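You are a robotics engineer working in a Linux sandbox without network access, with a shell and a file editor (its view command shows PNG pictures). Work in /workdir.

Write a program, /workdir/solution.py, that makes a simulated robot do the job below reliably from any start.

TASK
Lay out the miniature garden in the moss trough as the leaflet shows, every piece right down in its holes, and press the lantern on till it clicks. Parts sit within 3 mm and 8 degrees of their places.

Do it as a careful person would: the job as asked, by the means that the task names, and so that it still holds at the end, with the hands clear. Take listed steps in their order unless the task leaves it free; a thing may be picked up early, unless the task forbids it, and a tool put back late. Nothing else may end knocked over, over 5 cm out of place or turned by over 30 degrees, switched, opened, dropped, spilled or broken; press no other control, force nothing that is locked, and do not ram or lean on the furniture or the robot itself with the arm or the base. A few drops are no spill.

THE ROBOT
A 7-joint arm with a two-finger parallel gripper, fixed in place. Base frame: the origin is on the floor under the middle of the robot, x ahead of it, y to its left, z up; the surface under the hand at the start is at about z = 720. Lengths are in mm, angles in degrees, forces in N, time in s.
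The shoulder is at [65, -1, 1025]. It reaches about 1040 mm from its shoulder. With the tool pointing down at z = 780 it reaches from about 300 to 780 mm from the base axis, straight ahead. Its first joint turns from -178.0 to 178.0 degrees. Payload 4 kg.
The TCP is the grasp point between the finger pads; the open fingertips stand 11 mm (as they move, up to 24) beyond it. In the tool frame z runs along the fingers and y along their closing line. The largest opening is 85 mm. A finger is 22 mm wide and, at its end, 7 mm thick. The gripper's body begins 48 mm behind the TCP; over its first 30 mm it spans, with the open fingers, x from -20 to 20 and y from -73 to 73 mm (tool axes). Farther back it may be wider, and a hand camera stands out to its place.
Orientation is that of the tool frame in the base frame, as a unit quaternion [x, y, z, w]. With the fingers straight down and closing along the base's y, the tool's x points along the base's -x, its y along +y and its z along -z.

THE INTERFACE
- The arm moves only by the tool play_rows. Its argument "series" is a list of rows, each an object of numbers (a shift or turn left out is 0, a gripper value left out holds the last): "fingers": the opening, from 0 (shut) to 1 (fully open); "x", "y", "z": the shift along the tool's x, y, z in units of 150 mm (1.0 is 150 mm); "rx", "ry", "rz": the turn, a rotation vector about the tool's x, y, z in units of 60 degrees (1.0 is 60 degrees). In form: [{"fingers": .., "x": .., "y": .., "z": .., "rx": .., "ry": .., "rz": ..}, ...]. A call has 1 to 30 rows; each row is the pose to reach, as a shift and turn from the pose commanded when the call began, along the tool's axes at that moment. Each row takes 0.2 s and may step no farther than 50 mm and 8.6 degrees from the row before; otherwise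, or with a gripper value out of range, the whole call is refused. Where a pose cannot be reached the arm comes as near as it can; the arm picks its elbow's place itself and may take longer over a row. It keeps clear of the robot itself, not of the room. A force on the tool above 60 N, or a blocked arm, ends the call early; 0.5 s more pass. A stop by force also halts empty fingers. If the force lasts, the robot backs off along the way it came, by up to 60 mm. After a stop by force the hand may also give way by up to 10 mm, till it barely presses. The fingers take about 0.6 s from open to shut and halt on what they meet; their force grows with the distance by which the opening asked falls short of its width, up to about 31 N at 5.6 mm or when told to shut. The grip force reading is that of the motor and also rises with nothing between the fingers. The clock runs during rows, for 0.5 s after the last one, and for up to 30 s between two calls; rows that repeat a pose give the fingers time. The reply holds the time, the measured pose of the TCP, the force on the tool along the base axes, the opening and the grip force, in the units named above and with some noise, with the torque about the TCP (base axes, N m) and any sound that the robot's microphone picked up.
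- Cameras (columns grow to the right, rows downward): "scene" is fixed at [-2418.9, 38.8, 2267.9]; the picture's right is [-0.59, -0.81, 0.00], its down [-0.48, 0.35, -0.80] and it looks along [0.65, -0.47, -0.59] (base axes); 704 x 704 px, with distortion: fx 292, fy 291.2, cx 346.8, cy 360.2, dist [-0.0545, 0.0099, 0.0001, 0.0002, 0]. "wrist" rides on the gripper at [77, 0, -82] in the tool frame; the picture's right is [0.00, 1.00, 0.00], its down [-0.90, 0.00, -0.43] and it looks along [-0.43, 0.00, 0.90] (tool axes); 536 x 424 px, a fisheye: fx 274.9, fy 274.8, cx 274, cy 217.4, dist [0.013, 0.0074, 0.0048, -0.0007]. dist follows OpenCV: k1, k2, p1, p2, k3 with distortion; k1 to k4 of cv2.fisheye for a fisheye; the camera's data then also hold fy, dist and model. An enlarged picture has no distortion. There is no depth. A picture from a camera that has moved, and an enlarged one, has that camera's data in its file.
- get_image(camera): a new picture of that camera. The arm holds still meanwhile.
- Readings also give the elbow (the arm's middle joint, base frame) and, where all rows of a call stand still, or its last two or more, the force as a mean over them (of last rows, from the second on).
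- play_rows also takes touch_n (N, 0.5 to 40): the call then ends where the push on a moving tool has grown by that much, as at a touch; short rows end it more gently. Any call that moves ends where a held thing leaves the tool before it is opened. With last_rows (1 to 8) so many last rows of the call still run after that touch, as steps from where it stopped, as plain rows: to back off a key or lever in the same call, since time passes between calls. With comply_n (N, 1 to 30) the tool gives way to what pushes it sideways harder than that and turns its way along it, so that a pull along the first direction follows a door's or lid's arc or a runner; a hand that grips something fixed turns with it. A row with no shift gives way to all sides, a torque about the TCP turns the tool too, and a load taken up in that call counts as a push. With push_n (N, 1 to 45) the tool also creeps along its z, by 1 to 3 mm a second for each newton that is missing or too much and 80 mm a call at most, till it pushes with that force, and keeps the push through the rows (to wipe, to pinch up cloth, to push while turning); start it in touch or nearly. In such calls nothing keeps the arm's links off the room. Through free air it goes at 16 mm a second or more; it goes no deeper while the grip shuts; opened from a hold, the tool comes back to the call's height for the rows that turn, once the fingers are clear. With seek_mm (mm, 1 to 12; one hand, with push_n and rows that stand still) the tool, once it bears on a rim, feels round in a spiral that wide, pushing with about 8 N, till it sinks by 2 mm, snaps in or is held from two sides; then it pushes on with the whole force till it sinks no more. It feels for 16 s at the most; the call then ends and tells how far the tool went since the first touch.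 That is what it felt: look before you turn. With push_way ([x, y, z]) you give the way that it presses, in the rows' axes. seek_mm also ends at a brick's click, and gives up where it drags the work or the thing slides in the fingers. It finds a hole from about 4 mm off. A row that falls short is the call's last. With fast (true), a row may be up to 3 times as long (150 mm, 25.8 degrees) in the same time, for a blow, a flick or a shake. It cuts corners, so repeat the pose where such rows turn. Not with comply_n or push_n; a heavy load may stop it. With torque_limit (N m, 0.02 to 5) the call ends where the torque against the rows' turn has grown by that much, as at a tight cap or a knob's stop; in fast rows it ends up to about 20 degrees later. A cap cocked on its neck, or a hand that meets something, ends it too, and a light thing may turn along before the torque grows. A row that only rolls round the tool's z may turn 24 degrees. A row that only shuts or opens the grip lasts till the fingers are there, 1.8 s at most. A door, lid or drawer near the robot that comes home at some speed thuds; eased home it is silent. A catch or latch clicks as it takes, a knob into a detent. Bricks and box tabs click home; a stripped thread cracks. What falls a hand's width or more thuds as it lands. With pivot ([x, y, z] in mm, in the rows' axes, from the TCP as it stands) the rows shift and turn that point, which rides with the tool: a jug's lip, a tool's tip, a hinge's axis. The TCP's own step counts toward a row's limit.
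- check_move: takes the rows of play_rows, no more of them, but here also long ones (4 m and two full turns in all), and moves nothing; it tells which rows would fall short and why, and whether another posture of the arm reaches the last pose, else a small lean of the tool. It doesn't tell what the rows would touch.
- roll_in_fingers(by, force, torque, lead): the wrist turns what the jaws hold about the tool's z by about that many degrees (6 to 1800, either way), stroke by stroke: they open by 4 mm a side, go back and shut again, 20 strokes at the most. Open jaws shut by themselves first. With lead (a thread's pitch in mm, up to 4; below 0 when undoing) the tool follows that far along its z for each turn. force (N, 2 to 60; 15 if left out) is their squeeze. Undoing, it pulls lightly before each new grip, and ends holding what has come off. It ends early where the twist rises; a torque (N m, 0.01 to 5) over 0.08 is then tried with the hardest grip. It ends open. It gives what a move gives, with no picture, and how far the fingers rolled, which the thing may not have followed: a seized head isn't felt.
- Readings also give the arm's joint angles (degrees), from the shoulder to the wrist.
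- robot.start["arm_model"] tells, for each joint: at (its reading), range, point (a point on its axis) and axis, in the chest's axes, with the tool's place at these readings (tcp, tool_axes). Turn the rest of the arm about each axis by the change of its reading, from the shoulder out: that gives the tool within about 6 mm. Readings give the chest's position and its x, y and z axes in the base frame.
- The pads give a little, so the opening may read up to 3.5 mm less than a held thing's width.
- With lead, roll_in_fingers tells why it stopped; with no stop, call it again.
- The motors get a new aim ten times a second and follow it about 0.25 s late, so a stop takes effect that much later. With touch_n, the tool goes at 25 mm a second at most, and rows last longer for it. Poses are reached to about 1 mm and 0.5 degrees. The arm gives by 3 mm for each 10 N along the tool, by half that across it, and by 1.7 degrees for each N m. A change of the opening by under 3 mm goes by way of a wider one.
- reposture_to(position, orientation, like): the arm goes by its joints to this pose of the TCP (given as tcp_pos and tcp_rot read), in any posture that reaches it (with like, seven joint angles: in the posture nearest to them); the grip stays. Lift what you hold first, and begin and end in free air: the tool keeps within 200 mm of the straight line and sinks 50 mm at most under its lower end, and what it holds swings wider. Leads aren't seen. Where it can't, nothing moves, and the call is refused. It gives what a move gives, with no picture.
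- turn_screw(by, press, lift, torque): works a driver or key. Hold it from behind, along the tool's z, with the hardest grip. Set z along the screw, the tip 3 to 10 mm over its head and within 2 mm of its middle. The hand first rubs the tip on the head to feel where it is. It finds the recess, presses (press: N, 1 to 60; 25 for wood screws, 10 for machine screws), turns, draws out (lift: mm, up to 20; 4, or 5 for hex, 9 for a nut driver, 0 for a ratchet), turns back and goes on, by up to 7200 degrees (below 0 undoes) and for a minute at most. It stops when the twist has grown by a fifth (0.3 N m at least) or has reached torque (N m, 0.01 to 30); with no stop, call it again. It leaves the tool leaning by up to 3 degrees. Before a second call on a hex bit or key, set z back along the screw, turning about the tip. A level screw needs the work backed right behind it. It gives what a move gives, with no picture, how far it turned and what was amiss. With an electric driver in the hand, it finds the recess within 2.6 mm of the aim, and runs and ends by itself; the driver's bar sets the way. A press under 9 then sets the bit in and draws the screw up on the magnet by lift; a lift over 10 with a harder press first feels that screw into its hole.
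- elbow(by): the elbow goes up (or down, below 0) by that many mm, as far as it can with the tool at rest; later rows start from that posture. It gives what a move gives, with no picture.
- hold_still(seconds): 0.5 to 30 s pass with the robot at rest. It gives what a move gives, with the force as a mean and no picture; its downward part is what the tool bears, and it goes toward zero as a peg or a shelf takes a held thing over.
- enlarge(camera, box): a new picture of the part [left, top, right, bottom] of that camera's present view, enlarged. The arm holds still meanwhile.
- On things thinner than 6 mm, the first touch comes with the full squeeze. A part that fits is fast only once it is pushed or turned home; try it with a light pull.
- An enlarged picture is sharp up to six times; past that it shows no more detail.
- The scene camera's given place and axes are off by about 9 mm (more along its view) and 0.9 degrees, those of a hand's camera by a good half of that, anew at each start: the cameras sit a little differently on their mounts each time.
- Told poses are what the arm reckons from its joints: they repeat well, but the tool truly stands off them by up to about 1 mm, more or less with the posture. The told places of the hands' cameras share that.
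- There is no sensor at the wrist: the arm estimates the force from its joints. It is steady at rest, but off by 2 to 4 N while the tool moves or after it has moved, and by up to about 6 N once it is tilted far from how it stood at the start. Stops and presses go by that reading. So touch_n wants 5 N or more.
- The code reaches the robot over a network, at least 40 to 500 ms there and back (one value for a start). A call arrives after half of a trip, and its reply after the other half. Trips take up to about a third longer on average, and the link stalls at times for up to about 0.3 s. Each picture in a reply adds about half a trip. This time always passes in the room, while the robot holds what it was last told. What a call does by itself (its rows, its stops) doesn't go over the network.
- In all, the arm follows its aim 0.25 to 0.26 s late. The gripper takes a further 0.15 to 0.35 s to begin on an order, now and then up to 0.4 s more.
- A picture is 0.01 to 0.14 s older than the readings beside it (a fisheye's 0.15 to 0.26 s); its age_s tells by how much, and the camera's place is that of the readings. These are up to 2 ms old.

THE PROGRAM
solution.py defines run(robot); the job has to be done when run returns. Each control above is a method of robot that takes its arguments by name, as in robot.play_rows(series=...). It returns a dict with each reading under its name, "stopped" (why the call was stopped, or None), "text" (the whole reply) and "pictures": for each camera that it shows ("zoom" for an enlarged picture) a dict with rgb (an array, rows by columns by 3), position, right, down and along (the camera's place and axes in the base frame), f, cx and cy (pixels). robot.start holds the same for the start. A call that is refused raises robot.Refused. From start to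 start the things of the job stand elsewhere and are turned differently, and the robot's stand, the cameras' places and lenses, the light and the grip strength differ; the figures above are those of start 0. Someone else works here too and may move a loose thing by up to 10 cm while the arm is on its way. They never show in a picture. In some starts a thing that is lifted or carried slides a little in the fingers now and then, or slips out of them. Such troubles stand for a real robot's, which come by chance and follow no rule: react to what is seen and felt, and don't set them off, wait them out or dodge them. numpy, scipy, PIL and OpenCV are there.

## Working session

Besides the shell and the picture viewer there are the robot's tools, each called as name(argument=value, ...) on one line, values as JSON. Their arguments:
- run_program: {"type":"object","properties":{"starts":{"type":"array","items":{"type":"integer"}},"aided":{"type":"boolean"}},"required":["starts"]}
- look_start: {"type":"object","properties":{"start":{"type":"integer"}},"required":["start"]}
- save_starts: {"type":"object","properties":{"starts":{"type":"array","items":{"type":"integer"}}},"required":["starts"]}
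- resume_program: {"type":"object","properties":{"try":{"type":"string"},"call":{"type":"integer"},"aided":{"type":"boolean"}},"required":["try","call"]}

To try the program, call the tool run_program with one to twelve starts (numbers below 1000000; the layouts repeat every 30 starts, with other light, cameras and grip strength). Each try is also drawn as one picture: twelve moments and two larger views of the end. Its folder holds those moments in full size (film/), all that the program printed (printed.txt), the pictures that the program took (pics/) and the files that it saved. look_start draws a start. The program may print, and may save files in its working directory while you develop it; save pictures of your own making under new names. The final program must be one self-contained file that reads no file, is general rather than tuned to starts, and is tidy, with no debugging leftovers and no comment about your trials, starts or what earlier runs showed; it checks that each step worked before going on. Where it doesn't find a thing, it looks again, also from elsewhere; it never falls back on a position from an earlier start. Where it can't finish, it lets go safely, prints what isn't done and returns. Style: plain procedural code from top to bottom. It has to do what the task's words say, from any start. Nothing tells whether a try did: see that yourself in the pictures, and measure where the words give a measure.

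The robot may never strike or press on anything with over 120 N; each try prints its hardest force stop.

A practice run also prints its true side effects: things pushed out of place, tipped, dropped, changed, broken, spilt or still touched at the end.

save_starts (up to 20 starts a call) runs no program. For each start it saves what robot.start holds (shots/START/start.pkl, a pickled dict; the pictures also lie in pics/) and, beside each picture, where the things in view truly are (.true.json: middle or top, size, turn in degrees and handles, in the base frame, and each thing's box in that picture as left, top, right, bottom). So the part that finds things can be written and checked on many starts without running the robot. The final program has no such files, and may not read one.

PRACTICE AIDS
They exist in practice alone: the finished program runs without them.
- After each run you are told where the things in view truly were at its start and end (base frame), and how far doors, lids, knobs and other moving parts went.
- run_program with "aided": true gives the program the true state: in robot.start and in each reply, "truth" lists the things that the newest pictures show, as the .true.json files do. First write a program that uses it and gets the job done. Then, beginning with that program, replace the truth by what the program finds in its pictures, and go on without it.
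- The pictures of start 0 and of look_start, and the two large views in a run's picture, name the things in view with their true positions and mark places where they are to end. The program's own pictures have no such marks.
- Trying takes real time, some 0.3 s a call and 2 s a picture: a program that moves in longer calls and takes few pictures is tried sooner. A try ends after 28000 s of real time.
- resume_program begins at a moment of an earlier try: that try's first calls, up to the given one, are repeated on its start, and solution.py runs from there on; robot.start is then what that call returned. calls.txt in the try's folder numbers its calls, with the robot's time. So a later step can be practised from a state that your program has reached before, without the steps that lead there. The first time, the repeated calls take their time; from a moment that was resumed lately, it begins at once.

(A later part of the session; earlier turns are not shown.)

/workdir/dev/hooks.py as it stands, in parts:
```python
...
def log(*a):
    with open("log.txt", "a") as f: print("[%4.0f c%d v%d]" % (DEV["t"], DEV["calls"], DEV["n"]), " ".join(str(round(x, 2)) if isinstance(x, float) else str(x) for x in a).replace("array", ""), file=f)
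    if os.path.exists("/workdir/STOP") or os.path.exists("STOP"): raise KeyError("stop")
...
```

```bash
cd /workdir && cat src/e_fitting.py src/f_search.py
```

```text
# ---------------------------------------------------------------- fitting models to pictures
# A patch is the part of a view round one spot, at one pixel per mm, with what is known to show there.

FINE = 3
EDGE_WORTH = 6.0


def looks_of(rgb):
    """Log brightness, redness and blueness."""
    mix = np.float32([[1 / 3, 1 / 3, 1 / 3], [1.5, -1.5, 0], [0, -1.5, 1.5]])
    return cv2.transform(np.log(np.float32(rgb) + 15), mix)


def known_scene(job, view, targets, left_out):
    """Depth and colour of the bench, the known pieces and the hand along rays from the camera."""
    things = [(job["scenery"], np.eye(4)), (hand_solid(round(view["gap"])), view["tool"])]
    things += [(solid_of(piece["kind"]), piece["pose"]) for piece in others(job, left_out)]
    eye, rays = view["camera"][:3, 3], targets.reshape(-1, 3)
    axis = rays[len(rays) // 2] - eye
    depth, colour = np.full(len(rays), 9.0, np.float32), np.full(len(rays), COLOUR_INDEX["any"])
    for solid, frame in things:
        toward = apply(frame, solid["middle"]) - eye
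        spread_angle = np.degrees(np.arcsin(solid["radius"] / length(toward))) if length(toward) > solid["radius"] else 180
        if angle_between(toward, axis) < spread_angle + angle_between(rays[0] - eye, axis):
            back = inverse(frame)
            share, paint, _ = cast(solid, apply(back, eye), apply(back, rays))
            colour, depth = np.where(share < depth, paint, colour), np.minimum(share, depth)
    return depth.reshape(targets.shape[:2]), colour.reshape(targets.shape[:2])


def make_patch(job, view, centre, radius, left_out):
    eye, half = view["camera"][:3, 3], int(radius)
    reach, size = length(centre - eye), 2 * half + 1
    camera = pose(eye, frame_along(centre - eye, view["camera"][:3, 0]))
    grid = apply(camera, level_grid((0, 0), half, 1, reach))
    pixels = project(view, grid)
    inside = ((pixels > 1) & (pixels < np.array(view["rgb"].shape[1::-1]) - 2)).all(2)
    if inside.mean() < 0.15:
        return None
    corners = np.array([(0, 0), (0, size - 1), (size - 1, 0), (size - 1, size - 1)])
    warp = cv2.getPerspectiveTransform(np.float32(pixels[corners[:, 1], corners[:, 0]]), np.float32(FINE * corners + 1))
    smooth = cv2.GaussianBlur(view["rgb"], (0, 0), 0.4 * view["f"] / reach / FINE)
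    fine = cv2.warpPerspective(smooth, warp, (FINE * size, FINE * size), flags=cv2.INTER_CUBIC, borderMode=cv2.BORDER_REPLICATE)
    depth, colour = known_scene(job, view, grid, left_out)
    looks = looks_of(cv2.resize(fine, (size, size), interpolation=cv2.INTER_AREA))
    ground = inside & np.isin(colour, [COLOUR_INDEX[name] for name in ("bench", "board", "cork", "moss")])
    light = np.median(looks[ground] - COLOUR_TABLE[colour[ground], :3], axis=0) if ground.any() else np.zeros(3)
    return {"camera": camera, "f": reach, "centre": np.array([half, half]), "rgb": fine, "behind": colour,
            "light": light, "looks": looks - np.float32([np.clip(light[0], -0.4, 0.3), *job["tint"]]), "evidence": {},
            "depth": cv2.erode(np.float32(depth * reach * inside), np.ones((3, 3))) + 1}


def patches_round(job, views, centre, radius, left_out):
    patches = [make_patch(job, view, centre, radius, left_out) for view in views]
    return [patch for patch in patches if patch is not None]


def slopes(patch):
    """How the looks change across and down the patch, at the fine scale."""
    if "slopes" not in patch:
        smooth = cv2.GaussianBlur(looks_of(patch["rgb"]), (0, 0), 1.1)
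        patch["slopes"] = [cv2.Sobel(smooth, -1, *order, scale=0.16) for order in ((1, 0), (0, 1))]
    return patch["slopes"]


def likelihood(looks, colour):
    mean, spread_of = COLOUR_TABLE[colour, :3], COLOUR_TABLE[colour, 3:]
    return (1 + length((looks - mean) / spread_of) ** 2 / 4) ** -3.5 / spread_of.prod()


def evidence(patch, colour):
    """From -1 to 1 for each pixel: whether it looks more like that colour than like what is known to be there."""
    if "usual" not in patch:
        shares = {c: cv2.GaussianBlur(np.float32(patch["behind"] == c), (0, 0), 1.2) for c in np.unique(patch["behind"])}
        patch["usual"] = sum(share * likelihood(patch["looks"], c) for c, share in shares.items())
        patch["unknown"] = shares.get(COLOUR_INDEX["any"], 0)
    if colour not in patch["evidence"]:
        like = likelihood(patch["looks"], colour)
        patch["evidence"][colour] = np.tanh(np.log((like + 1) / (patch["usual"] + patch["unknown"] * like + 1)) / 3)
    return patch["evidence"][colour]


def in_sight(patch, points):
    ahead = apply(inverse(patch["camera"]), points)[:, 2]
    column, row = np.clip(project(patch, points).round().astype(int), 0, len(patch["depth"]) - 1).T
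    inner = (np.minimum(column, row) > 0) & (np.maximum(column, row) < len(patch["depth"]) - 1)
    return inner & (ahead < patch["depth"][row, column])


def match_edges(patch, points, tangents, reach):
    """For each edge point: the direction across it, how far that way the picture has an edge, and how clearly."""
    across = unit(np.cross(points - patch["camera"][:3, 3], tangents))
    at, ahead, aside = FINE * project(patch, np.array([points, points + tangents, points + across])) + 1
    steps = np.linspace(-1, 1, 25) * max(reach, 1.0)
    gx, gy = [sample(slope, at[:, None] + (aside - at)[:, None] * steps[:, None]) for slope in slopes(patch)]
    tx, ty = np.float32(unit(ahead - at)).T[:, :, None, None]
    rise = length(gx * ty - gy * tx) - length(gx * tx + gy * ty)
    before, middle, after = rise[:, :-2], rise[:, 1:-1], rise[:, 2:]
    clarity = ((middle >= before) & (middle > after) & (middle > 0)) * abs(middle) / (abs(middle) + 0.04)
    best = np.arange(len(points)), (clarity * np.exp(-(steps[1:-1] / steps[-1]) ** 2)).argmax(1)
    between = np.clip(0.5 * (before - after)[best] / ((before + after - 2 * middle)[best] - 1e-9), -0.5, 0.5)
    return across, steps[best[1] + 1] + (steps[1] - steps[0]) * between, clarity[best]


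def edges_in(patch, solid, frame):
    """The solid's edge points that the patch can show."""
    index, _ = visible_edges(solid, apply(inverse(frame), patch["camera"][:3, 3]))
    return index[in_sight(patch, apply(frame, solid["edge"][index]))]


def fit_edges(solid, frame, patches, reaches, firmness=None):
    """Moves the solid until its edges meet those in the patches; the firmness (6 x 6) ties it to where it was."""
    moved, slack = np.zeros(6), np.zeros((len(patches), 3))
    for reach in reaches:
        pivot, rows, gaps, weights = apply(frame, solid["middle"]), [], [], []
        for k, patch in enumerate(patches):
            index = edges_in(patch, solid, frame)
            if len(index):
                points = apply(frame, solid["edge"][index])
                across, gap, clarity = match_edges(patch, points + slack[k], solid["tangent"][index] @ frame[:3, :3].T, reach)
                rows.append(np.c_[across, np.radians(np.cross(points - pivot, across)), np.kron(np.eye(len(patches))[k], across)])
                gaps.append(gap)
                weights.append(clarity * solid["weight"][index])
        if not rows:
            break
        rows, gaps, weights = map(np.concatenate, (rows, gaps, weights))
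        tie = np.diag(np.r_[np.zeros(6), np.full(slack.size, 12.0 if len(patches) > 1 else 1e4)])
        tie[:6, :6] = 0 if firmness is None else firmness
        damping = np.diag(np.r_[[0.05] * 3, [0.01] * 3, np.zeros(slack.size)])
        step = np.zeros(len(tie))
        for _ in range(5):
            weighted = rows.T * weights / (1 + ((gaps - rows @ step) / (0.3 * reach)) ** 2)
            step = np.linalg.solve(weighted @ rows + tie + damping, weighted @ gaps - tie @ np.r_[moved, slack.ravel()])
        frame, moved, slack = nudged(frame, step, pivot), moved + step[:6], slack + step[6:].reshape(-1, 3)
    return frame


def edge_support(solid, frame, patches):
    """The length of the solid's edges that the patches can show, and how much of it they do show."""
    total = shown = 0.0
    for patch in patches:
        index = edges_in(patch, solid, frame)
        if len(index):
            points, tangents = apply(frame, solid["edge"][index]), solid["tangent"][index] @ frame[:3, :3].T
            _, gap, clarity = match_edges(patch, points, tangents, 1.5)
            lengths = 1.5 * solid["weight"][index] * length(np.cross(tangents, patch["camera"][:3, 2]))
            total, shown = total + lengths.sum(), shown + lengths @ (clarity / (1 + (gap / 0.9) ** 2))
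    return total, shown


def judge(solid, frame, patches):
    """How well the patches agree with the solid in that pose: a total, and the shares of colour and edges."""
    back, area, colour = inverse(frame), 1.0, 0.0
    for patch in patches:
        grid = apply(back @ patch["camera"], level_grid((0, 0), patch["centre"][0], 1, patch["f"]).reshape(-1, 3))
        depth, paint, _ = cast(solid, apply(back, patch["camera"][:3, 3]), grid)
        seen = (paint >= 0) & (depth * patch["f"] < patch["depth"].ravel())
        area += seen.sum()
        colour += sum(evidence(patch, c).ravel()[seen & (paint == c)].sum() for c in np.unique(paint[seen]))
    edges, shown = edge_support(solid, frame, patches)
    return {"pose": frame, "total": colour + EDGE_WORTH * (shown - 0.25 * edges), "area": area,
            "colour": colour / area, "edges": shown / (edges + 1)}


# ---------------------------------------------------------------- finding the pieces

SIGHTS = directions(110)
TILES = [np.array([-side * x, side * 130, RACK]) for side in SIDES for x in (-350, -120, 120, 350)]


def even_picks(weights, count):
    total = np.cumsum(weights)
    picks = np.searchsorted(total, (np.arange(count) + 0.5) / count * total[-1])
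    return picks, total[-1] / count / weights[picks]


@lru_cache(None)
def sketches(kind):
    """For each direction of sight, a few points of the piece's faces and edges that show, and what they stand for."""
    solid, table = solid_of(kind), []
    step = solid["radius"] / 16
    for sight in SIGHTS:
        eye = solid["middle"] + 260 * sight
        grid = apply(pose(solid["middle"], frame_along(sight, (0.5, 0.7, 0.4))),
                     level_grid((0, 0), solid["radius"], step, 0).reshape(-1, 3))
        depth, colour, _ = cast(solid, eye, grid)
        hit = np.argsort(colour, kind="stable")[(colour < 0).sum():]
        picks, areas = even_picks(np.bincount(colour[hit])[colour[hit]] ** -0.5, 44)
        hit = hit[picks]
        index, _ = visible_edges(solid, eye)
        lengths = 1.5 * solid["weight"][index] * length(np.cross(solid["tangent"][index], sight))
        index = index[even_picks(lengths, 52)[0]]
        table.append((np.r_[eye + (grid[hit] - eye) * depth[hit, None], solid["edge"][index]].T,
                      solid["tangent"][index].T, colour[hit],
                      np.r_[areas * step ** 2, np.full(len(index), EDGE_WORTH * lengths.sum() / len(index))]))
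    return [np.float32(column) for column in zip(*table)]


def edge_maps(patch):
    """For eight directions, how near each pixel is to a clear edge that runs that way."""
    gx, gy = slopes(patch)
    xx, xy, yy = [cv2.resize(np.einsum("ijk,ijk->ij", a, b), patch["depth"].shape, interpolation=cv2.INTER_AREA)
                  for a, b in ((gx, gx), (gx, gy), (gy, gy))]
    maps = []
    for c, s, _ in np.float32(turn_about(2, np.arange(8) * 22.5)[:, :, 0]):
        along = abs(c * c * xx + 2 * c * s * xy + s * s * yy)
        rise = np.maximum(np.sqrt(abs(xx + yy - along)) - 1.5 * np.sqrt(along), 0)
        near = rise / (rise + 0.04)
        for _ in range(3):
            near = np.maximum(near, 0.72 * cv2.dilate(near, None))
        maps.append(near - 0.25)
    return maps


def rough_scores(kind, frames, patches, stacks):
    """A quick stand-in for judging the piece in each of many poses."""
    points, tangents, colours, weights = sketches(kind)
    total = 0
    for patch, stack in zip(patches, stacks):
        local = np.float32(inverse(patch["camera"]) @ frames)
        rotation, size = local[:, :3, :3], len(patch["depth"])
        eyes = -(local[:, None, :3, 3] @ rotation)[:, 0] - solid_of(kind)["middle"]
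        sight = (eyes @ SIGHTS.T).argmax(1)
        seen = rotation @ points[sight] + local[:, :3, 3:]
        pixels = np.clip(seen[:, :2] * (np.float32(patch["f"]) / seen[:, 2:]) + size / 2, 0, size - 1).astype(np.int32)
        pixels = pixels[:, 1] * size + pixels[:, 0]
        along = rotation @ tangents[sight]
        heading = (np.arctan2(along[:, 1], along[:, 0]) * (8 / np.pi) + 8.5).astype(np.int32) & 7
        layer = np.concatenate([colours[sight].astype(np.int32) + 8, heading], 1)
        shown = seen[:, 2] < patch["depth"].take(pixels)
        total = total + (stack.take(layer * size * size + pixels) * weights[sight] * shown).sum(1)
    return total


def pose_gap(kind, a, b):
    """Distance and angle between two poses of a piece, its symmetry set aside."""
    middle = solid_of(kind)["middle"]
    turns = turn_vector(a[:3, :3].T @ b[:3, :3] @ turn_about(2, SYMMETRY[kind]))
    angle = angle_between(a[:3, 2], b[:3, 2]) if kind in ROUND else length(turns).min()
    return length(apply(a, middle) - apply(b, middle)), angle


def likely_poses(kind, spot, patches):
    """Tries the piece near the spot in all attitudes and improves on the best by random steps."""
    solid, random = solid_of(kind), np.random.default_rng(0)
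    stacks = [np.array(edge_maps(patch) + [evidence(patch, c) if c in solid["colours"] else patch["depth"] * 0
                                           for c in range(solid["colours"].max() + 1)]) for patch in patches]
    keys = np.isin(solid["skin_colour"], [COLOUR_INDEX[name] for name in KEY_COLOURS[kind]])
    pivot = solid["skin"][keys].mean(0)
    rotations = Rotation.random(400 if kind in ROUND else 900, random).as_matrix()
    rotations[:24] = turn_about(2, np.arange(24) * 15.0)
    frames = pose(spot - rotations @ pivot, rotations)
    for keep, rounds, trials, shift, swing in ((900, 3, 6, 6, 5), (250, 6, 7, 3, 9), (70, 9, 10, 1.6, 6), (30, 8, 12, 0.7, 2.5)):
        frames = frames[:keep]
        for _ in range(rounds):
            tried = np.repeat(frames, trials, 0)
            steps = random.normal(size=(len(tried), 6)) * random.uniform(0.2, 1.3, (len(tried), 2)).repeat(3, 1)
            steps[::trials] = 0
            rotations = turn(steps[:, 3:] * swing) @ tried[:, :3, :3]
            tried = pose(tried[:, :3, 3] + steps[:, :3] * shift + (tried[:, :3, :3] - rotations) @ pivot, rotations)
            scores = rough_scores(kind, tried, patches, stacks).reshape(-1, trials)
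            frames = tried[np.arange(len(scores)) * trials + scores.argmax(1)][np.argsort(-scores.max(1))]
    distinct = []
    for frame in frames:
        if len(distinct) < 4 and all(np.greater(pose_gap(kind, frame, other), (6, 20)).any() for other in distinct):
            distinct.append(frame)
    return distinct


def look_alikes(kind, frame):
    """The pose turned by quarters and halves about the piece's own axes."""
    middle = solid_of(kind)["middle"]
    spins = [] if kind in ROUND else [(0, 0, angle) for angle in (90, 180, 270) if angle not in SYMMETRY[kind]]
    return [frame @ nudged(np.eye(4), np.r_[0, 0, 0, swing], middle) for swing in spins + [(180, 0, 0)]]


def best_fit(kind, frames, patches):
    solid = solid_of(kind)
    return max((judge(solid, fit_edges(solid, frame, patches, (3.5, 2.2, 1.3)), patches) for frame in frames),
               key=lambda fit: fit["total"])


def convincing(kind, fit):
    return fit["area"] > 80 and fit["edges"] > 0.22 and fit["colour"] + fit["edges"] > (0.55 if kind == "bridge" else 0.8)


def views_of(views, spot, count):
    """The views that show the spot best."""
    ratings = []
    for view in views:
        scale = view["f"] / length(view["camera"][:3, 3] - spot)
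        pixel = project(view, spot)
        margin = min(pixel.min(), (view["rgb"].shape[1::-1] - pixel).min()) / scale
        tool = inverse(view["tool"])
        hidden = cast(hand_solid(round(view["gap"])), apply(tool, view["camera"][:3, 3]), apply(tool, spot[None]))[0][0] < 1
        ratings.append(scale * min(margin + 10, 45) * (not hidden))
    return [views[i] for i in np.argsort(ratings)[::-1][:count] if ratings[i] > 0]


def search_at(job, piece, views, spot, guesses=()):
    """The best pose of the piece near the spot, or None if no view shows that."""
    kind = piece["kind"]
    patches = patches_round(job, views_of(views, spot, 3), spot, 1.3 * solid_of(kind)["radius"] + 16, piece)
    if not patches:
        return None
    fit = best_fit(kind, likely_poses(kind, spot, patches) + list(guesses), patches)
    return best_fit(kind, [fit["pose"]] + look_alikes(kind, fit["pose"]), patches) if fit["colour"] > 0.1 else fit


def wide_patches(job, views):
    """One patch for all that each view shows of the bench."""
    patches = []
    for view in views:
        eye = view["camera"][:3, 3]
        ray = view["camera"][:3, :3] @ unit(np.r_[np.array(view["rgb"].shape[1::-1]) / 2 - view["centre"], view["f"]])
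        reach = (eye[2] - BOARD) / max(-ray[2], 0.4)
        patches += patches_round(job, [view], eye + ray * reach, min(reach * len(view["rgb"]) / 2 / view["f"], 190), None)
    return patches


def likely_spots(kind, patches, taken):
    """Spots above the ground where the patches show much of the piece's colours, best first."""
    size = solid_of(kind)["radius"]
    grid = np.stack(np.meshgrid(np.arange(-460, 461, 6.0), np.arange(-255, 331, 6.0), np.arange(728, 812, 9.0)), -1).reshape(-1, 3)
    votes, voters = np.zeros(len(grid)), np.zeros(len(grid))
    for patch in patches:
        colours = np.max([evidence(patch, COLOUR_INDEX[name]) for name in KEY_COLOURS[kind]], axis=0)
        colours = np.clip(colours - 0.2, 0, 1) * (patch["depth"] > 2)
        for piece in taken:
            outline = cv2.convexHull(np.int32(project(patch, apply(piece["pose"], solid_of(piece["kind"])["corners"]))))
            cv2.fillConvexPoly(cv2.polylines(colours, [outline], True, 0, 4), outline, 0)
        if "grid" not in patch:
            shown = np.flatnonzero(in_sight(patch, grid))
            patch["grid"] = shown, tuple(project(patch, grid[shown]).round().astype(int).T[::-1])
        shown, pixels = patch["grid"]
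        votes[shown] += np.sqrt(cv2.GaussianBlur(colours, (0, 0), size / 4)[pixels])
        voters[shown] += 1
    votes, spots = votes / (voters + 0.7), []
    while len(spots) < 4 and votes.max() > 0.08:
        spots.append(grid[votes.argmax()])
        votes[length(grid - spots[-1]) < size + 20] = 0
    return spots


def rack_poses(kind):
    if kind in RACK_POCKETS:
        return [pose(RACK_POCKETS[kind])]
    return [pose((x, y, RACK - PEG)) for x, y in RACK_SLOTS.get(kind, ())]


def is_free(job, piece, spot, room):
    return all(length(middle_of(other) - spot) > room for other in others(job, piece))


def find_pieces(job, views):
    """Looks in the views for every piece whose place is not known: first in the racks, then everywhere."""
    order = list(KEY_COLOURS)
    missing = sorted((p for p in job["pieces"] if p["pose"] is None), key=lambda p: order.index(p["kind"]))
    for piece in missing:
        kind = piece["kind"]
        for home in rack_poses(kind):
            spot = apply(home, solid_of(kind)["middle"])
            if piece["pose"] is None and is_free(job, piece, spot, 10):
                fit = best_fit(kind, [home], patches_round(job, views_of(views, spot, 3), spot, solid_of(kind)["radius"] + 10, piece))
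                if convincing(kind, fit) and np.less(pose_gap(kind, fit["pose"], home), (3.5, 7)).all():
                    piece["pose"] = fit["pose"]
    patches = wide_patches(job, views)
    for piece in missing:
        kind, fits = piece["kind"], []
        for spot in likely_spots(kind, patches, others(job)) if piece["pose"] is None else ():
            fit = search_at(job, piece, views, spot)
            log("  spot", kind, spot, fit and (round(fit["total"]), round(fit["area"]), round(float(fit["colour"]), 2), round(float(fit["edges"]), 2)))  # DEV
            if fit is not None and convincing(kind, fit):
                fits.append(fit)
                if fit["edges"] > 0.45 and fit["colour"] > 0.55:
                    break
        if fits:
            piece["pose"] = max(fits, key=lambda fit: fit["colour"] + 2 * fit["edges"])["pose"]


def find_leaflet(patches):
    """The pose of the standing leaflet, from the line where its white front meets the bench; None if unclear."""
    grid = level_grid((100, 200), 400, 2, BENCH)
    white = seen = 0
    for patch in patches:
        lighter = likelihood(patch["looks"], COLOUR_INDEX["white"]) > likelihood(patch["looks"], COLOUR_INDEX["bench"])
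        shown = in_sight(patch, grid.reshape(-1, 3) + 3 * UP).reshape(grid.shape[:2])
        white, seen = white + sample(np.float32(lighter), project(patch, grid)) * shown, seen + shown
    white, best = np.float32(white / (seen + 1e-3)), (0.6, None)
    for heading in range(-20, 21):
        frame = pose((100, 200, BENCH), turn_about(2, heading))
        turned = apply(frame, level_grid((0, 0), 400, 2, 0)[170:260])
        strip = cv2.blur(sample(white, (turned - grid[0, 0])[..., :2] / 2), (209, 3), borderType=cv2.BORDER_CONSTANT)
        step = strip[4:] - strip[:-4]
        if step.max() > best[0]:
            best = step.max(), pose(turned[2:-2].reshape(-1, 3)[step.argmax()], frame[:3, :3]) @ pose((0, 96.5, 0))
    return best[1]


def read_room(job, views):
    """Takes the colour of the light and the place of the leaflet from views of the whole bench."""
    job["tint"] = np.median([patch["light"] for patch in wide_patches(job, views[::2])], axis=0)[1:]
    tent = find_leaflet(wide_patches(job, views[len(views) // 2:]))
    log("tent", None if tent is None else (tent[:3, 3], turn_vector(tent[:3, :3])[2]), job["tint"])  # DEV
    set_room(job, tent)


def survey(job):
    views = [view for tile in TILES for view in look_round(job, tile, 145, 330, 23)]
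    read_room(job, views)
    find_pieces(job, views)


def inspect(job, piece):
    """Looks closely at where the piece was last seen and takes its pose from that; false if it is not there."""
    spot = middle_of(piece)
    fit = search_at(job, piece, look_round(job, spot, solid_of(piece["kind"])["radius"] + 40, 230, 36), spot, [piece["pose"]])
    found = fit is not None and convincing(piece["kind"], fit)
    log("inspect", piece["kind"], found, fit and "%.2f %.2f" % (fit["colour"], fit["edges"]), fit and dev_error(job, piece["kind"], fit["pose"]))  # DEV
    piece.update(pose=fit["pose"] if found else None, last_seen=spot)
    return found


def locate(job, piece):
    """Makes sure of the piece's pose; if it is gone, searches outward from where it was."""
    if piece["pose"] is not None and inspect(job, piece):
        return
    spot, views = np.r_[piece["last_seen"][:2], RACK], []
    for tile in [spot] + sorted(TILES, key=lambda tile: length(tile - spot)):
        views = views[-3:] + look_round(job, tile, 145, 330, 23)
        find_pieces(job, views)
        if piece["pose"] is not None and inspect(job, piece):
            return
    raise Setback("it is nowhere to be seen")
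```

```bash
cd /workdir && cat src/g_planning.py src/h_work.py dev/hooks.py dev/build.py dev/data.py dev/pl.py dev/det.py
```

```text
# ---------------------------------------------------------------- choosing grips

# Ways to grip each piece: the axis along which the fingers close, the width there, the point that the pads
# have to cover (across, up), and how much less welcome that is than the best way.
GRIPS = {
    "cottage": [("x", 50.8, 0, 43, 0), ("y", 40.6, 0, 43, 0), ("x", 50.8, 0, 22, 1), ("y", 40.6, 0, 22, 1)],
    "roof": [("x", 56, 0, 20, 0), ("y", 52, 0, 13, 0.3)],
    "chimney": [("y", 10, 0, 30, 0), ("y", 10, 0, 20, 1)],
    "well": [("y", 32, 0, 27, 0), ("y", 32, 0, 14, 1)],
    "canopy": [("x", 56, 0, 59, 0), ("y", 34, 0, 57, 0.3), ("x", 55.8, 0, 40, 0.5)],
    "bridge": [("y", 24, 0, 22, 0), ("x", 56, 0, 14, 1.5), ("x", 56, -7, 14, 2), ("x", 56, 7, 14, 2)],
    "fir": [("y", 30, 0, 42.3, 0), ("y", 36, 0, 26.3, 0.3), ("y", 22, 0, 57.3, 1)],
    "post": [("y", 12, 0, 42, 0), ("y", 12, 0, 33, 0)],
    "lantern": [("y", 19, 0, 20.7, 0)],
    "toadstool": [("y", 24.4, 0, 33, 0)],
    "seat": [("y", 16, 0, 23, 0), ("x", 40, 3, 24, 0), ("x", 40, 6.4, 31, 0.7), ("x", 40, -3, 22.5, 0.7)],
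    "fence": [("y", 4, 0, 29.5, 0), ("x", 52, 0, 29.5, 3), ("x", 54, -2, 13.5, 3), ("x", 54, 2, 13.5, 3)],
}
# Turns about its x axis in which a piece can be put down on flat ground for a new grip.
RESTING = {"cottage": (0, 90, -90), "roof": (0, 27, -27), "chimney": (0, 90), "well": (0, 90), "canopy": (75,),
           "bridge": (90,), "fir": (104,), "post": (93,), "lantern": (0, 84), "toadstool": (73,),
           "seat": (83, -83), "fence": (90,)}
DEPTHS = {"cottage": 16, "roof": 8, "chimney": 22, "well": 16, "lantern": 8}
SPARE_SPOTS = [(x * s, y, RACK) for s in SIDES for x, y in ((270, -40), (270, 5), (270, 55), (285, -80), (325, -25))]
APPROACH = 55.0
PICK_SPARE, RELEASE_SPARE = 13.0, 8.0
REGRIP_COST = 5.0


def backed(tools, by):
    return shifted(tools, -by * tools[..., :3, 2])


@lru_cache(None)
def grips(kind):
    """Tool poses in the piece's frame that grip it cleanly, with their widths and costs."""
    tools, widths, costs = [], [], []
    flips = [0] if 180 in SYMMETRY[kind] else [0, 180]
    flip, lean, depth, aside = [a.ravel() for a in np.meshgrid(flips, np.arange(-180, 180, 7.5), [3.5, 6.5, 11], [-6.5, 0, 6.5])]
    for axis, width, across, up, cost in GRIPS[kind]:
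        rotations = turn_about(2, flip + 90 * (axis == "x")) @ TOOL_DOWN @ turn_about(1, lean)
        point = (0, across, up) if axis == "x" else (across, 0, up)
        trial = pose(point, rotations) @ pose(np.c_[aside, 0 * aside, depth - finger_tip(width)])
        clean = hand_to_points(trial, width, outline_points(kind), 3) > -0.7
        for back in (0, 15, 30):
            clean &= hand_to_points(backed(trial, back), width + RELEASE_SPARE, outline_points(kind), 3) > 2.5
        tools.append(trial[clean])
        widths.append(np.full(clean.sum(), width))
        costs.append((cost + np.interp(depth, [3.5, 6.5, 11], [2, 0.5, 0]) + abs(aside) / 6)[clean])
    return np.concatenate(tools), np.concatenate(widths), np.concatenate(costs)


def lean_cost(tools):
    lean = angle_between(tools[..., :3, 2], -UP)
    return (lean / 38) ** 2 + (lean / 57) ** 8


def grip_costs(job, piece, frames, spare, wanted):
    """For each grip, the least cost of having the hand on the piece in one of the frames, and which frame that is."""
    local, widths, _ = grips(piece["kind"])
    tools = frames[:, None] @ local
    lean = angle_between(tools[..., :3, 2], -UP)
    costs = np.full(lean.shape, np.inf)
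    points = points_near(job, others(job, piece), frames, 230)
    offset = points - apply(frames[0], solid_of(piece["kind"])["middle"])
    points = points[offset[:, 2] > 0.3 * length(offset[:, :2]) - 60]
    for width in np.unique(widths):
        index = np.flatnonzero(wanted & (widths == width) & (lean < 66))
        if not len(index):
            continue
        trial = tools.reshape(-1, 4, 4)[index]
        cost, room = 2 * arm_strain(job, trial) + lean_cost(trial), np.full(len(index), 9.0)
        for back, lift, gap in ((0, 0, width), (0, 0, width + spare), (20, 0, width + spare), (45, 0, width + spare), (0, 18, width)):
            moved = shifted(backed(trial, back), lift * UP)
            for check in (partial(hand_to_room, job), partial(hand_to_points, points=points)):
                alive = np.isfinite(cost) & (room > 1.2)
                room[alive] = np.minimum(room[alive], check(moved[alive], gap, enough=9))
        costs.flat[index] = np.where(room > 1.2, cost + 3 * np.exp((1.2 - room) / 1.8), np.inf)
    return costs.min(0), frames[costs.argmin(0)]


def same_poses(kind, frame):
    """All poses that look the same; for a round piece one of them has a level y axis."""
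    if kind in ROUND:
        frame = pose(frame[:3, 3], frame_along(frame[:3, 2], UP + [1e-4, 0, 0]))
    return frame @ pose(rotation=turn_about(2, SYMMETRY[kind]))


def hole_stops(kind, frame, **more):
    """A piece may be let go right down in its holes or, where the fingers are in the way, partly in."""
    depth = DEPTHS.get(kind, PEG)
    frames = same_poses(kind, frame)[::2 if kind in ROUND else 1]
    return [dict(frames=shifted(frames, short * UP), depth=depth - short, short=short, cost=cost, **more)
            for short, cost in ((0, 0), (0.3 * depth, 2), (0.55 * depth, 3.5))]


def spare_stops(job, piece):
    """Places on the racks where the piece can be put down for a new grip."""
    kind, solid, stops = piece["kind"], solid_of(piece["kind"]), []
    for home in rack_poses(kind):
        for spin in [0] if 180 in SYMMETRY[kind] else [0, 180]:
            frame = home @ pose(rotation=turn_about(2, spin))
            if piece_clearance(job, piece, np.array([shifted(frame, lift * UP) for lift in (0, 15, 30)]), room=False).min() > 4:
                stops += hole_stops(kind, frame, host=None, final=False)
    spots = [np.array(spot) for spot in SPARE_SPOTS if is_free(job, piece, np.array(spot), solid["radius"] + 20)]
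    for spot in sorted(spots, key=lambda s: abs(length(apply(job["kit"], s)[:2]) - 480) + length(s - middle_of(piece)) / 4)[:2]:
        for tilt in RESTING[kind]:
            for rotation in turn_about(2, np.arange(0, 360, 45.0)) @ turn_about(0, tilt):
                foot = np.r_[(rotation @ solid["middle"])[:2], (solid["corners"] @ rotation[2]).min()]
                frame = pose(spot - foot, rotation)
                if piece_clearance(job, piece, frame[None], room=False)[0] > 14:
                    frames = same_poses(kind, frame)[::12 if kind in ROUND else 1]
                    stops.append(dict(frames=frames, depth=0, short=0, cost=1, host=None, final=False))
    return stops


def best_move(job, piece, stops, wanted):
    """The first move on the cheapest way to a final stop, with up to two new grips on the way."""
    local, widths, own = grips(piece["kind"])
    pick, picked = grip_costs(job, piece, same_poses(piece["kind"], piece["pose"]), PICK_SPARE, wanted)
    for failed in piece["failed"]:
        apart = inverse(failed) @ picked @ local
        pick += 3 * np.exp(-length(apart[:, :3, 3]) / 30 - length(turn_vector(apart[:, :3, :3])) / 25)
    tables = [grip_costs(job, piece, stop["frames"], RELEASE_SPARE if stop["final"] else PICK_SPARE, wanted) for stop in stops]
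    leave = np.array([costs + own + stop["cost"] for stop, (costs, _) in zip(stops, tables)])
    final = np.array([stop["final"] for stop in stops])
    seated = np.maximum.accumulate([i * (stop["short"] == 0) for i, stop in enumerate(stops)])
    to_go = np.where(final, 0, np.inf)
    for _ in range(2):
        onward = (leave + to_go[:, None]).min(0)
        to_go = np.where(final, 0, [REGRIP_COST + (tables[i][0] + onward).min() for i in seated])
    total = pick + leave + to_go[:, None]
    i, grip = np.unravel_index(total.argmin(), total.shape)
    job["note"] = ("plan", piece["kind"], "tilt %.0f" % angle_between(piece["pose"][:3, 2], UP), "total %.1f pick %.1f own %.1f leave %.1f togo %.1f" % (total.min(), pick[grip], own[grip], tables[i][0][grip], to_go[i]), "w", widths[grip], "lean %.0f -> %.0f" % (angle_between((picked[grip] @ local[grip])[:3, 2], -UP), angle_between((tables[i][1][grip] @ local[grip])[:3, 2], -UP)), "final" if final[i] else tables[i][1][grip][:3, 3].round(), "depth %.0f short %.0f" % (stops[i]["depth"], stops[i]["short"]))  # DEV
    return dict(stops[i], start=picked[grip], end=tables[i][1][grip], grip=local[grip], width=widths[grip], cost=total.min())


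def plan_move(job, piece, goal, host):
    """Tries the plain grips from above, then all grips, then a way over a stop on the racks."""
    local, _, own = grips(piece["kind"])
    stops = hole_stops(piece["kind"], goal, host=host, final=True)
    move = best_move(job, piece, stops[:1], own + lean_cost(local) < own.min() + 1.3)
    if move["cost"] > 3.5:
        move = best_move(job, piece, stops, lean_cost(local) < 7)
    if move["cost"] > REGRIP_COST + 3:
        move = best_move(job, piece, stops + spare_stops(job, piece), True)
    if not np.isfinite(move["cost"]):
        raise Setback("there is no room to grip it")
    log(*job["note"])  # DEV
    return move


# ---------------------------------------------------------------- moving a piece

def firm(shift, swing):
    return np.diag([shift] * 3 + [swing] * 3)


def close_fit(job, piece, view, frame):
    """The piece's pose in one view. If it is about where expected, what one view cannot tell well is kept."""
    solid = solid_of(piece["kind"])
    patches = patches_round(job, [view], apply(frame, solid["middle"]), solid["radius"] + 18, piece)
    loose = judge(solid, fit_edges(solid, frame, patches, (6, 4, 2.5, 1.5, 1), firm(0.1, 0.02)), patches)
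    tight = judge(solid, fit_edges(solid, frame, patches, (2.5, 1.5, 1, 0.7), firm(4, 0.3)), patches)
    log("   close", "loose %.2f %.2f tight %.2f %.2f" % (loose["colour"], loose["edges"], tight["colour"], tight["edges"]), *[((apply(f["pose"], solid["middle"]) - apply(frame, solid["middle"])) @ patches[0]["camera"][:3, :3], turn_vector(f["pose"][:3, :3] @ frame[:3, :3].T) @ view["tool"][:3, :3]) for f in (loose, tight)])  # DEV
    return tight if tight["edges"] > loose["edges"] - 0.05 else loose


def pick_up(job, piece, move):
    kind, gap = piece["kind"], move["width"] + PICK_SPARE
    tool = move["start"] @ move["grip"]
    piece["failed"].append(tool)
    travel(job, backed(tool, APPROACH), min(OPEN, gap + 30), onward=tool)
    fit = close_fit(job, piece, take_view(job, middle_of(piece), solid_of(kind)["radius"] + 20), move["start"])
    if not convincing(kind, fit) or np.greater(pose_gap(kind, fit["pose"], move["start"]), (4, 8)).any():
        raise Setback("it is not where it was")
    piece["pose"] = shifted(move["start"], apply(fit["pose"], solid_of(kind)["middle"]) - middle_of(piece))
    tool = piece["pose"] @ move["grip"]
    set_fingers(job, gap)
    play(job, as_rows(job, np.r_[line(tool_pose(job), tool, 5), [tool, tool]]), touch_n=7)
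    if length(tool_pose(job)[:3, 3] - tool[:3, 3]) > 2.5:
        raise Setback("the fingers met something")
    set_fingers(job, 0)
    log("   grip", finger_gap(job), move["width"], job["reply"]["gripper_force"], job["reply"]["force"])  # DEV
    if not max(move["width"] - 4, 1.5) < finger_gap(job) < move["width"] + 2.5:
        raise Setback("the fingers did not close on it as planned")
    job.update(held=piece, hold=inverse(move["grip"]), held_gap=finger_gap(job))
    move_straight(job, shifted(tool, (DEPTHS.get(kind, PEG) + 8) * UP), 6)


def check_hold(job):
    if finger_gap(job) < max(0.5 * job["held_gap"], job["held_gap"] - 8):
        raise Setback("it slipped out of the fingers")


def marks_near(spot):
    """The rings and holes round the spot, as a solid."""
    return make_solid([block for block in marked_ground() if block[0] in ("cream", "hole", "board")
                       and length(block[1] - spot).max() < 110])


def sight_target(job, piece, move, view):
    """Where the piece has to go, as this view shows the holes or the piece that it goes on."""
    host, end = move["host"], move["end"]
    mouth = end[:3, 3] + move["depth"] * UP
    solid, frame = (marks_near(mouth), np.eye(4)) if host is None else (solid_of(host["kind"]), host["pose"])
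    patches = patches_round(job, [view], mouth, 75, host)
    seen = fit_edges(solid, frame, patches, (2, 1.4, 1, 0.7), np.diag([2, 2, 4, 1e4, 1e4, 2]))
    log("   target", apply(seen @ inverse(frame), mouth) - mouth, turn_vector((seen @ inverse(frame))[:3, :3])[2].round(2), np.round(edge_support(solid, seen, patches)))  # DEV
    return seen @ inverse(frame) @ end


def take_aim(job, piece, move):
    """Sees how the piece sits in the fingers and where its holes are; gives the tool pose that seats it."""
    check_hold(job)
    kind, tool = piece["kind"], tool_pose(job)
    piece["pose"] = tool @ job["hold"]
    view = take_view(job, (middle_of(piece) + move["end"][:3, 3]) / 2, 68)
    fit = close_fit(job, piece, view, piece["pose"])
    if not convincing(kind, fit) or fit["edges"] < 0.4:
        fit = search_at(job, piece, [view], middle_of(piece), [fit["pose"]]) or fit
        log("   searched in hand %.2f %.2f" % (fit["colour"], fit["edges"]))  # DEV
        poses = same_poses(kind, fit["pose"])
        fit["pose"] = poses[length(turn_vector(poses[:, :3, :3] @ piece["pose"][:3, :3].T)).argmin()]
    if not convincing(kind, fit) or pose_gap(kind, fit["pose"], move["end"])[1] > 25:
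        raise Setback("it has shifted too far in the fingers")
    log("   in hand", dev_error(job, kind, fit["pose"]))  # DEV
    piece["pose"], job["hold"] = fit["pose"], inverse(view["tool"]) @ fit["pose"]
    end = sight_target(job, piece, move, view) if move["depth"] else move["end"]
    if kind in ROUND:
        end = pose(end[:3, 3], least_turn(piece["pose"][:3, 2], end[:3, 2]) @ piece["pose"][:3, :3])
    return end @ inverse(job["hold"])


def lower(job, tool, beyond, force):
    """Goes down slowly till something is felt; tells how far above the tool pose that was."""
    play(job, as_rows(job, line(tool_pose(job), shifted(tool, -beyond * UP), 1.3)[:30]), touch_n=force)
    log("   lower", (tool_pose(job) - tool)[:3, 3], job["reply"]["force"], job["reply"]["stopped"], job["heard"])  # DEV
    return tool_pose(job)[2, 3] - tool[2, 3]


def feel_way_in(job, tool, force):
    down = (-UP @ tool_pose(job)[:3, :3]).tolist()
    play(job, [{}] * 8, push_n=force, seek_mm=3, push_way=down)
    log("   seek", (tool_pose(job) - tool)[:3, 3], job["reply"]["force"], job["reply"]["text"][:300])  # DEV
    return tool_pose(job)[2, 3] - tool[2, 3]


def let_go(job):
    set_fingers(job, finger_gap(job) + RELEASE_SPARE)
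    job["held"] = None
    move_straight(job, backed(tool_pose(job), APPROACH), 10)


def put_down(job, piece, move):
    tool = move["end"] @ move["grip"]
    travel(job, shifted(tool, (move["depth"] + 22) * UP), onward=tool)
    tool = take_aim(job, piece, move)
    for attempt in range(3):
        move_straight(job, shifted(tool, (move["depth"] + 4) * UP), 8)
        if move["depth"]:
            tool = take_aim(job, piece, move)
            move_straight(job, shifted(tool, (move["depth"] + 3) * UP), 4)
        left = lower(job, tool, 2.5 if move["depth"] and not move["short"] else 0, 6)
        if left > max(3, move["depth"] - 4):
            left = feel_way_in(job, tool, 10)
        if left < 3:
            break
    else:
        raise Setback("it does not go into its holes")
    if piece["kind"] == "lantern" and move["final"]:
        lower(job, tool_pose(job), 12, 28)
    piece["pose"] = shifted(move["end"], -move["short"] * UP)
    let_go(job)
    piece["failed"].pop()


def recover(job):
    """Gets the hand free: sets down what it still holds, or notes that it is lost, and rises."""
    piece = job["held"]
    if piece is not None:
        piece.update(pose=None, last_seen=tool_pose(job)[:3, 3])
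    with suppress(Setback):
        let_go(job)


def goal_of(step):
    return (np.eye(4) if step["host"] is None else step["host"]["pose"]) @ pose(step["place"])


def sits_right(piece, goal):
    shift, swing = pose_gap(piece["kind"], piece["pose"], goal)
    return shift < 2.2 and swing < 6


def place_piece(job, piece, step):
    for _ in range(9):
        dev_mark(job)  # DEV
        try:
            locate(job, piece)
            goal = goal_of(step)
            if sits_right(piece, goal):
                log("PLACED", piece["kind"], middle_of(piece) - apply(goal, solid_of(piece["kind"])["middle"]), pose_gap(piece["kind"], piece["pose"], goal)[1])  # DEV
                piece.update(pose=goal, done=True)
                return True
            move = plan_move(job, piece, goal, step["host"])
            pick_up(job, piece, move)
            put_down(job, piece, move)
        except Setback as reason:
            print(f"{piece['kind']}: {reason}")
            log("SETBACK", piece["kind"], reason)  # DEV
            recover(job)
    return False


def start_job(robot):
    start = robot.start
    job = {"robot": robot, "reply": start, "arm": arm_sizes(start), "lens": start["pictures"]["wrist"], "kit": np.eye(4),
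           "held": None, "heard": 0, "tint": (0, 0), "random": np.random.default_rng(0),
           "pieces": [{"kind": kind, "pose": None, "last_seen": np.array([0, 0, MOSS]), "failed": [], "done": False}
                      for kind, _, _ in LEAFLET]}
    job["mount"] = job["told_mount"] = inverse(tool_pose(job)) @ camera_pose(job["lens"])
    return job


def run(robot):
    job = start_job(robot)
    if not dev_resume(job):
        find_trough(job)
        set_room(job, None)
        calibrate(job)
        survey(job)
    for piece, (kind, host, place) in zip(job["pieces"], LEAFLET):
        host = next((p for p in job["pieces"] if p["kind"] == host), None)
        if not piece["done"] and (host is None or host["done"]):
            place_piece(job, piece, {"host": host, "place": place})

import pickle, time
np.set_printoptions(suppress=True, linewidth=200, precision=1, legacy="1.25")
DEV = {"n": 0, "t0": time.time(), "truth": None, "calls": 0, "t": 0}
NAMES={'model cottage':'cottage','thatched roof':'roof','brick chimney':'chimney','post lantern':'lantern','model lamp post':'post','model fir tree':'fir','spotted toadstool':'toadstool','stone well':'well','well canopy':'canopy','arched bridge':'bridge','garden seat':'seat','picket fence':'fence'}
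def dev_view(job, view, reply):
    DEV["n"] += 1; view["id"] = DEV["n"]; DEV["truth"] = reply.get("truth")
    os.makedirs("views", exist_ok=True)
    d = dict(view, rgb=cv2.imencode(".png", view["rgb"], [cv2.IMWRITE_PNG_COMPRESSION, 1])[1], truth=reply.get("truth"), kit=job["kit"], pieces=job["pieces"], held=job["held"], tint=job["tint"])
    pickle.dump(d, open("views/%03d.pkl" % DEV["n"], "wb"))
def log(*a):
    with open("log.txt", "a") as f: print("[%4.0f c%d v%d]" % (DEV["t"], DEV["calls"], DEV["n"]), " ".join(str(round(x, 2)) if isinstance(x, float) else str(x) for x in a).replace("array", ""), file=f)
    if os.path.exists("/workdir/STOP") or os.path.exists("STOP"): raise KeyError("stop")
def dev_error(job, kind, frame):
    c = apply(frame, solid_of(kind)["middle"]); s = "at %s tilt %.0f" % (c.round(), angle_between(frame[:3, 2], UP))
    T = [(c - apply(inverse(job["kit"]), t["centre"]), t.get("tilt", 0)) for t in DEV["truth"] or [] if NAMES.get(t["name"]) == kind]
    return s + (" err %s true tilt %d" % min(T, key=lambda t: length(t[0])) if T else "")
def dev_mark(job):
    os.makedirs("marks", exist_ok=True)
    pickle.dump({k: v for k, v in job.items() if k not in ("robot", "reply")}, open("marks/%d.pkl" % DEV["calls"], "wb"))
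def dev_resume(job):
    if job["reply"]["t"] < 1: return False
    path = open("/workdir/RESUME").read().strip(); job.update(pickle.load(open(path, "rb"))); DEV["calls"] = int(path.split("/")[-1][:-4]); return True
class Counted:
    def __init__(s, r):
        s.r = r; s.Refused = r.Refused; s.start = r.start
        if r.start["t"] > 1: s.start = dict(pickle.load(open("/workdir/shots/0/start.pkl", "rb")), **{k: v for k, v in r.start.items() if k != "pictures"})
    def __getattr__(s, n):
        def f(**k):
            DEV["calls"] += 1; r = getattr(s.r, n)(**k); DEV["t"] = r.get("t", DEV["t"])
            with open("replies.txt", "a") as o: print(DEV["calls"], n, {a: b for a, b in k.items() if a != "series"}, len(k.get("series", [])), r["text"].replace("\n", " | ")[:900], file=o)
            return r
        return f
real_run = run
def run(robot):
    try: real_run(Counted(robot))
    except KeyError as e:
        if "stop" not in str(e): raise
        return
    log("END real %.0f cpu %.0f" % (time.time() - DEV["t0"], time.process_time()))
import glob,sys,re
src=''.join(open(f).read() for f in sorted(glob.glob('/workdir/src/*.py')))
if len(sys.argv)>1 and sys.argv[1]=='final':
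    src=''.join(l for l in src.splitlines(True) if '# DEV' not in l)
    open('/workdir/solution.py','w').write(src.rstrip()+'\n')
else:
    open('/workdir/dev/sol.py','w').write(src)
    if len(sys.argv)>1: open('/workdir/solution.py','w').write('import os\nos.environ["OPENBLAS_NUM_THREADS"]="1"\n'+src+open('/workdir/dev/hooks.py').read()+(open('/workdir/dev/'+sys.argv[1]).read() if sys.argv[1]!='dev' else ''))
import os; os.environ["OPENBLAS_NUM_THREADS"]="1"
import sys,pickle,glob,time; sys.path.insert(0,'/workdir/dev')
import sol; from sol import *
from mont import mont
np.set_printoptions(suppress=True,linewidth=200,precision=2)
sol.log=lambda *a:None
NAMES={'model cottage':'cottage','thatched roof':'roof','brick chimney':'chimney','post lantern':'lantern','model lamp post':'post','model fir tree':'fir','spotted toadstool':'toadstool','stone well':'well','well canopy':'canopy','arched bridge':'bridge','garden seat':'seat','picket fence':'fence','miniature garden leaflet':'tent'}
def load_view(d,i):
    v=pickle.load(open(f'{d}/views/{i:03d}.pkl','rb')); v['rgb']=cv2.imdecode(v['rgb'],1); return v
def truths(vs,kit):
    out={}
    yaw=turn_vector(kit[:3,:3])[2]
    for v in vs:
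        for t in v['truth'] or []:
            if t['name'] in NAMES:
                c=apply(inverse(kit),t['centre']); k=NAMES[t['name']]
                if not any(o['kind']==k and length(o['c']-c)<6 for o in out.values()): out[len(out)]=dict(kind=k,c=c,yaw=wrapped(t['yaw']-yaw),tilt=t.get('tilt',0),z=t.get('foot_top_z'))
    return list(out.values())
def rundir(s): return sorted(d for d in glob.glob(f'/workdir/runs/*_start{s}') if os.path.exists(d+'/survey.pkl'))[-1]
def dataset(s):
    d=rundir(s); ids,job=pickle.load(open(d+'/survey.pkl','rb')); vs=[load_view(d,i) for i in ids]
    cal=[load_view(d,i) for i in range(2,ids[0])]
    for v in cal:
        v['tool']=inverse(job['kit'])@v['kit']@v['tool']; v['camera']=v['tool']@job['mount']
    job.update(pieces=[],held=None,cal=cal); return job,vs,truths(vs,job['kit'])
def bgr(v): return np.ascontiguousarray(v['rgb'][...,::-1])
def overlay(im,v,solid,T,col=(0,255,0),r=14):
    idx,_=visible_edges(solid,apply(inverse(T),v['camera'][:3,3]))
    for u in project(v,apply(T,solid['edge'][idx])):
        if abs(u).max()<5000: cv2.circle(im,tuple((u*16).astype(int)),r,col,-1,16,4)
    return im
from data import *
for s in [int(a) for a in sys.argv[1:] if a.isdigit()]:
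    L=[]; sol.log=lambda *a:L.append(' '.join(map(str,a)))
    job,vs,TT=dataset(s); t=[t for t in TT if t['kind']=='tent'][0]; set_room(job,pose(np.r_[t['c'][:2],720],turn_about(2,t['yaw'])))
    P=job['pieces']=[dict(g,failed=[],done=False) for g in pickle.load(open(f'/workdir/dev/gt/{s}.pkl','rb'))]; T0=time.process_time()
    for k,h,pl in LEAFLET:
        p=[p for p in P if p['kind']==k and not p['done']][0]; host=h and [p for p in P if p['kind']==h][0]; goal=(host['pose'] if h else np.eye(4))@pose(pl); t0=time.process_time()
        try: m=plan_move(job,p,goal,host); msg=L[-1]; c=float(msg.split()[5])
        except Setback as e: msg='FAIL %s %s %s'%(k,e,p['tilt']); c=99
        if c>6 or 'v' in sys.argv: print(s,'%.1fs'%(time.process_time()-t0),msg[5:],p['c'][:2].round(),flush=True)
        p.update(pose=goal,done=True)
    print(s,'time %.0f'%(time.process_time()-T0))
from data import *
verbose='v' in sys.argv
for s in [int(a) for a in sys.argv[1:] if a.isdigit()]:
    L=[]; sol.log=lambda *a:L.append(' '.join(map(str,a)))
    job,vs,TT=dataset(s); job['tint']=(0,0); set_room(job,None); t0=time.process_time()
    read_room(job,vs); t1=time.process_time()
    job['pieces']=[dict(kind=k,pose=None) for k,_,_ in LEAFLET]; find_pieces(job,vs)
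    G=pickle.load(open(f'/workdir/dev/gt/{s}.pkl','rb')); bad=[]
    for p in job['pieces']:
        if p['pose'] is None: bad.append((p['kind'],'none')); continue
        e=min(pose_gap(p['kind'],p['pose'],g['pose'])+(g['tilt'],g['c'].round().tolist()) for g in G if g['kind']==p['kind'])
        if e[0]>3 or e[1]>7: bad.append((p['kind'],round(float(e[0]),1),round(e[1]),e[2:]))
    print(s,'%.1f %.1f'%(t1-t0,time.process_time()-t1),L[0][5:60],[(t['c'][:2].round(),round(t['yaw'])) for t in TT if t['kind']=='tent'],bad,flush=True)
    open(f'/tmp/det{s}.txt','w').write('\n'.join(L)); pickle.dump(job['pieces'],open(f'/tmp/det{s}.pkl','wb'))
    for l in L[1:]:
        if verbose or any(b[0] in l and 'spot' in l for b in bad): print(l)
```

```bash
cd /workdir && cat > dev/L <<'EOF'
#!/bin/bash
# usage: L rundir [pattern-from] 
grep -v "  spot\|CHECK\|elbow\|  now\|in hand at\|  target\|  close\|no direct" $1/log.txt | sed 's/stopped in row \([0-9]*\): the force on the tool changed.*/TOUCH\1/' | cut -c1-${W:-170}
EOF
chmod +x dev/L; dev/L runs/012_start5 | grep -n "post\|lantern" | head -60
```

```text
209:[1869 c1077 v251] inspect post True 0.53 0.77 at [-301. -131.  760.] tilt 0 err [0.1 1.1 0.6] true tilt 0
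210:[1869 c1077 v251] plan post tilt 0 total 0.1 pick 0.0 own 0.0 leave 0.0 togo 0.0 w 12 lean 0 -> 0 final depth 12 short 0
223:[1934 c1110 v257] inspect post True 0.47 0.79 at [-39. -17. 780.] tilt 0 err [0.  0.9 0.9] true tilt 0
224:[1934 c1110 v257] PLACED post [ 1.3 -1.4  0.5] 0.18
225:[1948 c1119 v260] inspect lantern True 0.68 0.80 at [-300.  -91.  758.] tilt 0 err [0.3 0.8 1. ] true tilt 0
226:[1948 c1119 v260] plan lantern tilt 0 total 0.1 pick 0.0 own 0.0 leave 0.1 togo 0.0 w 19 lean 0 -> 0 final depth 8 short 0
252:[2030 c1151 v265] SETBACK lantern the arm stopped short (None)
253:[2047 c1162 v268] inspect lantern True 0.57 0.71 at [-38. -18. 816.] tilt 0 err [ 0.4 -0.   1.1] true tilt 0
254:[2047 c1162 v268] plan lantern tilt 0 total 0.2 pick 0.1 own 0.0 leave 0.1 togo 0.0 w 19 lean 0 -> 0 final depth 8 short 0
258:[2082 c1180 v271] SETBACK lantern the arm stopped short (None)
259:[2099 c1191 v274] inspect lantern True 0.49 0.76 at [-39. -18. 817.] tilt 0 err [ 0.8 -0.6  1.4] true tilt 0
260:[2099 c1191 v274] plan lantern tilt 0 total 0.6 pick 0.3 own 0.0 leave 0.3 togo 0.0 w 19 lean 15 -> 15 final depth 8 short 0
264:[2134 c1210 v277] SETBACK lantern the arm stopped short (None)
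265:[2156 c1223 v280] inspect lantern True 0.53 0.65 at [-39. -18. 815.] tilt 0 err [ 0.4 -0.5 -0. ] true tilt 0
266:[2156 c1223 v280] plan lantern tilt 0 total 1.9 pick 1.6 own 0.0 leave 0.3 togo 0.0 w 19 lean 15 -> 15 final depth 8 short 0
270:[2192 c1242 v283] SETBACK lantern the arm stopped short (None)
271:[2211 c1254 v286] inspect lantern True 0.50 0.76 at [-39. -18. 817.] tilt 0 err [ 1.3 -0.1  1.2] true tilt 0
272:[2211 c1254 v286] plan lantern tilt 0 total 2.1 pick 1.6 own 0.0 leave 0.5 togo 0.0 w 19 lean 23 -> 22 final depth 8 short 0
296:[2291 c1284 v290] SETBACK lantern the arm stopped short (None)
297:[2321 c1305 v296] inspect lantern True 0.59 0.75 at [-38. -18. 816.] tilt 0 err [ 0.6 -0.1  0.4] true tilt 0
298:[2321 c1305 v296] plan lantern tilt 0 total 2.5 pick 2.4 own 0.0 leave 0.1 togo 0.0 w 19 lean 0 -> 0 final depth 8 short 0
302:[2358 c1324 v299] SETBACK lantern the arm stopped short (None)
303:[2375 c1335 v302] inspect lantern True 0.56 0.72 at [-38. -18. 816.] tilt 1 err [ 1.3 -0.4  0.5] true tilt 0
304:[2375 c1335 v302] plan lantern tilt 1 total 2.2 pick 2.1 own 0.0 leave 0.1 togo 0.0 w 19 lean 1 -> 0 final depth 8 short 0
306:[2396 c1350 v303] SETBACK lantern the arm finds no way there
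307:[2546 c1453 v329] SETBACK lantern it is nowhere to be seen
308:[2697 c1549 v355] SETBACK lantern it is nowhere to be seen
```

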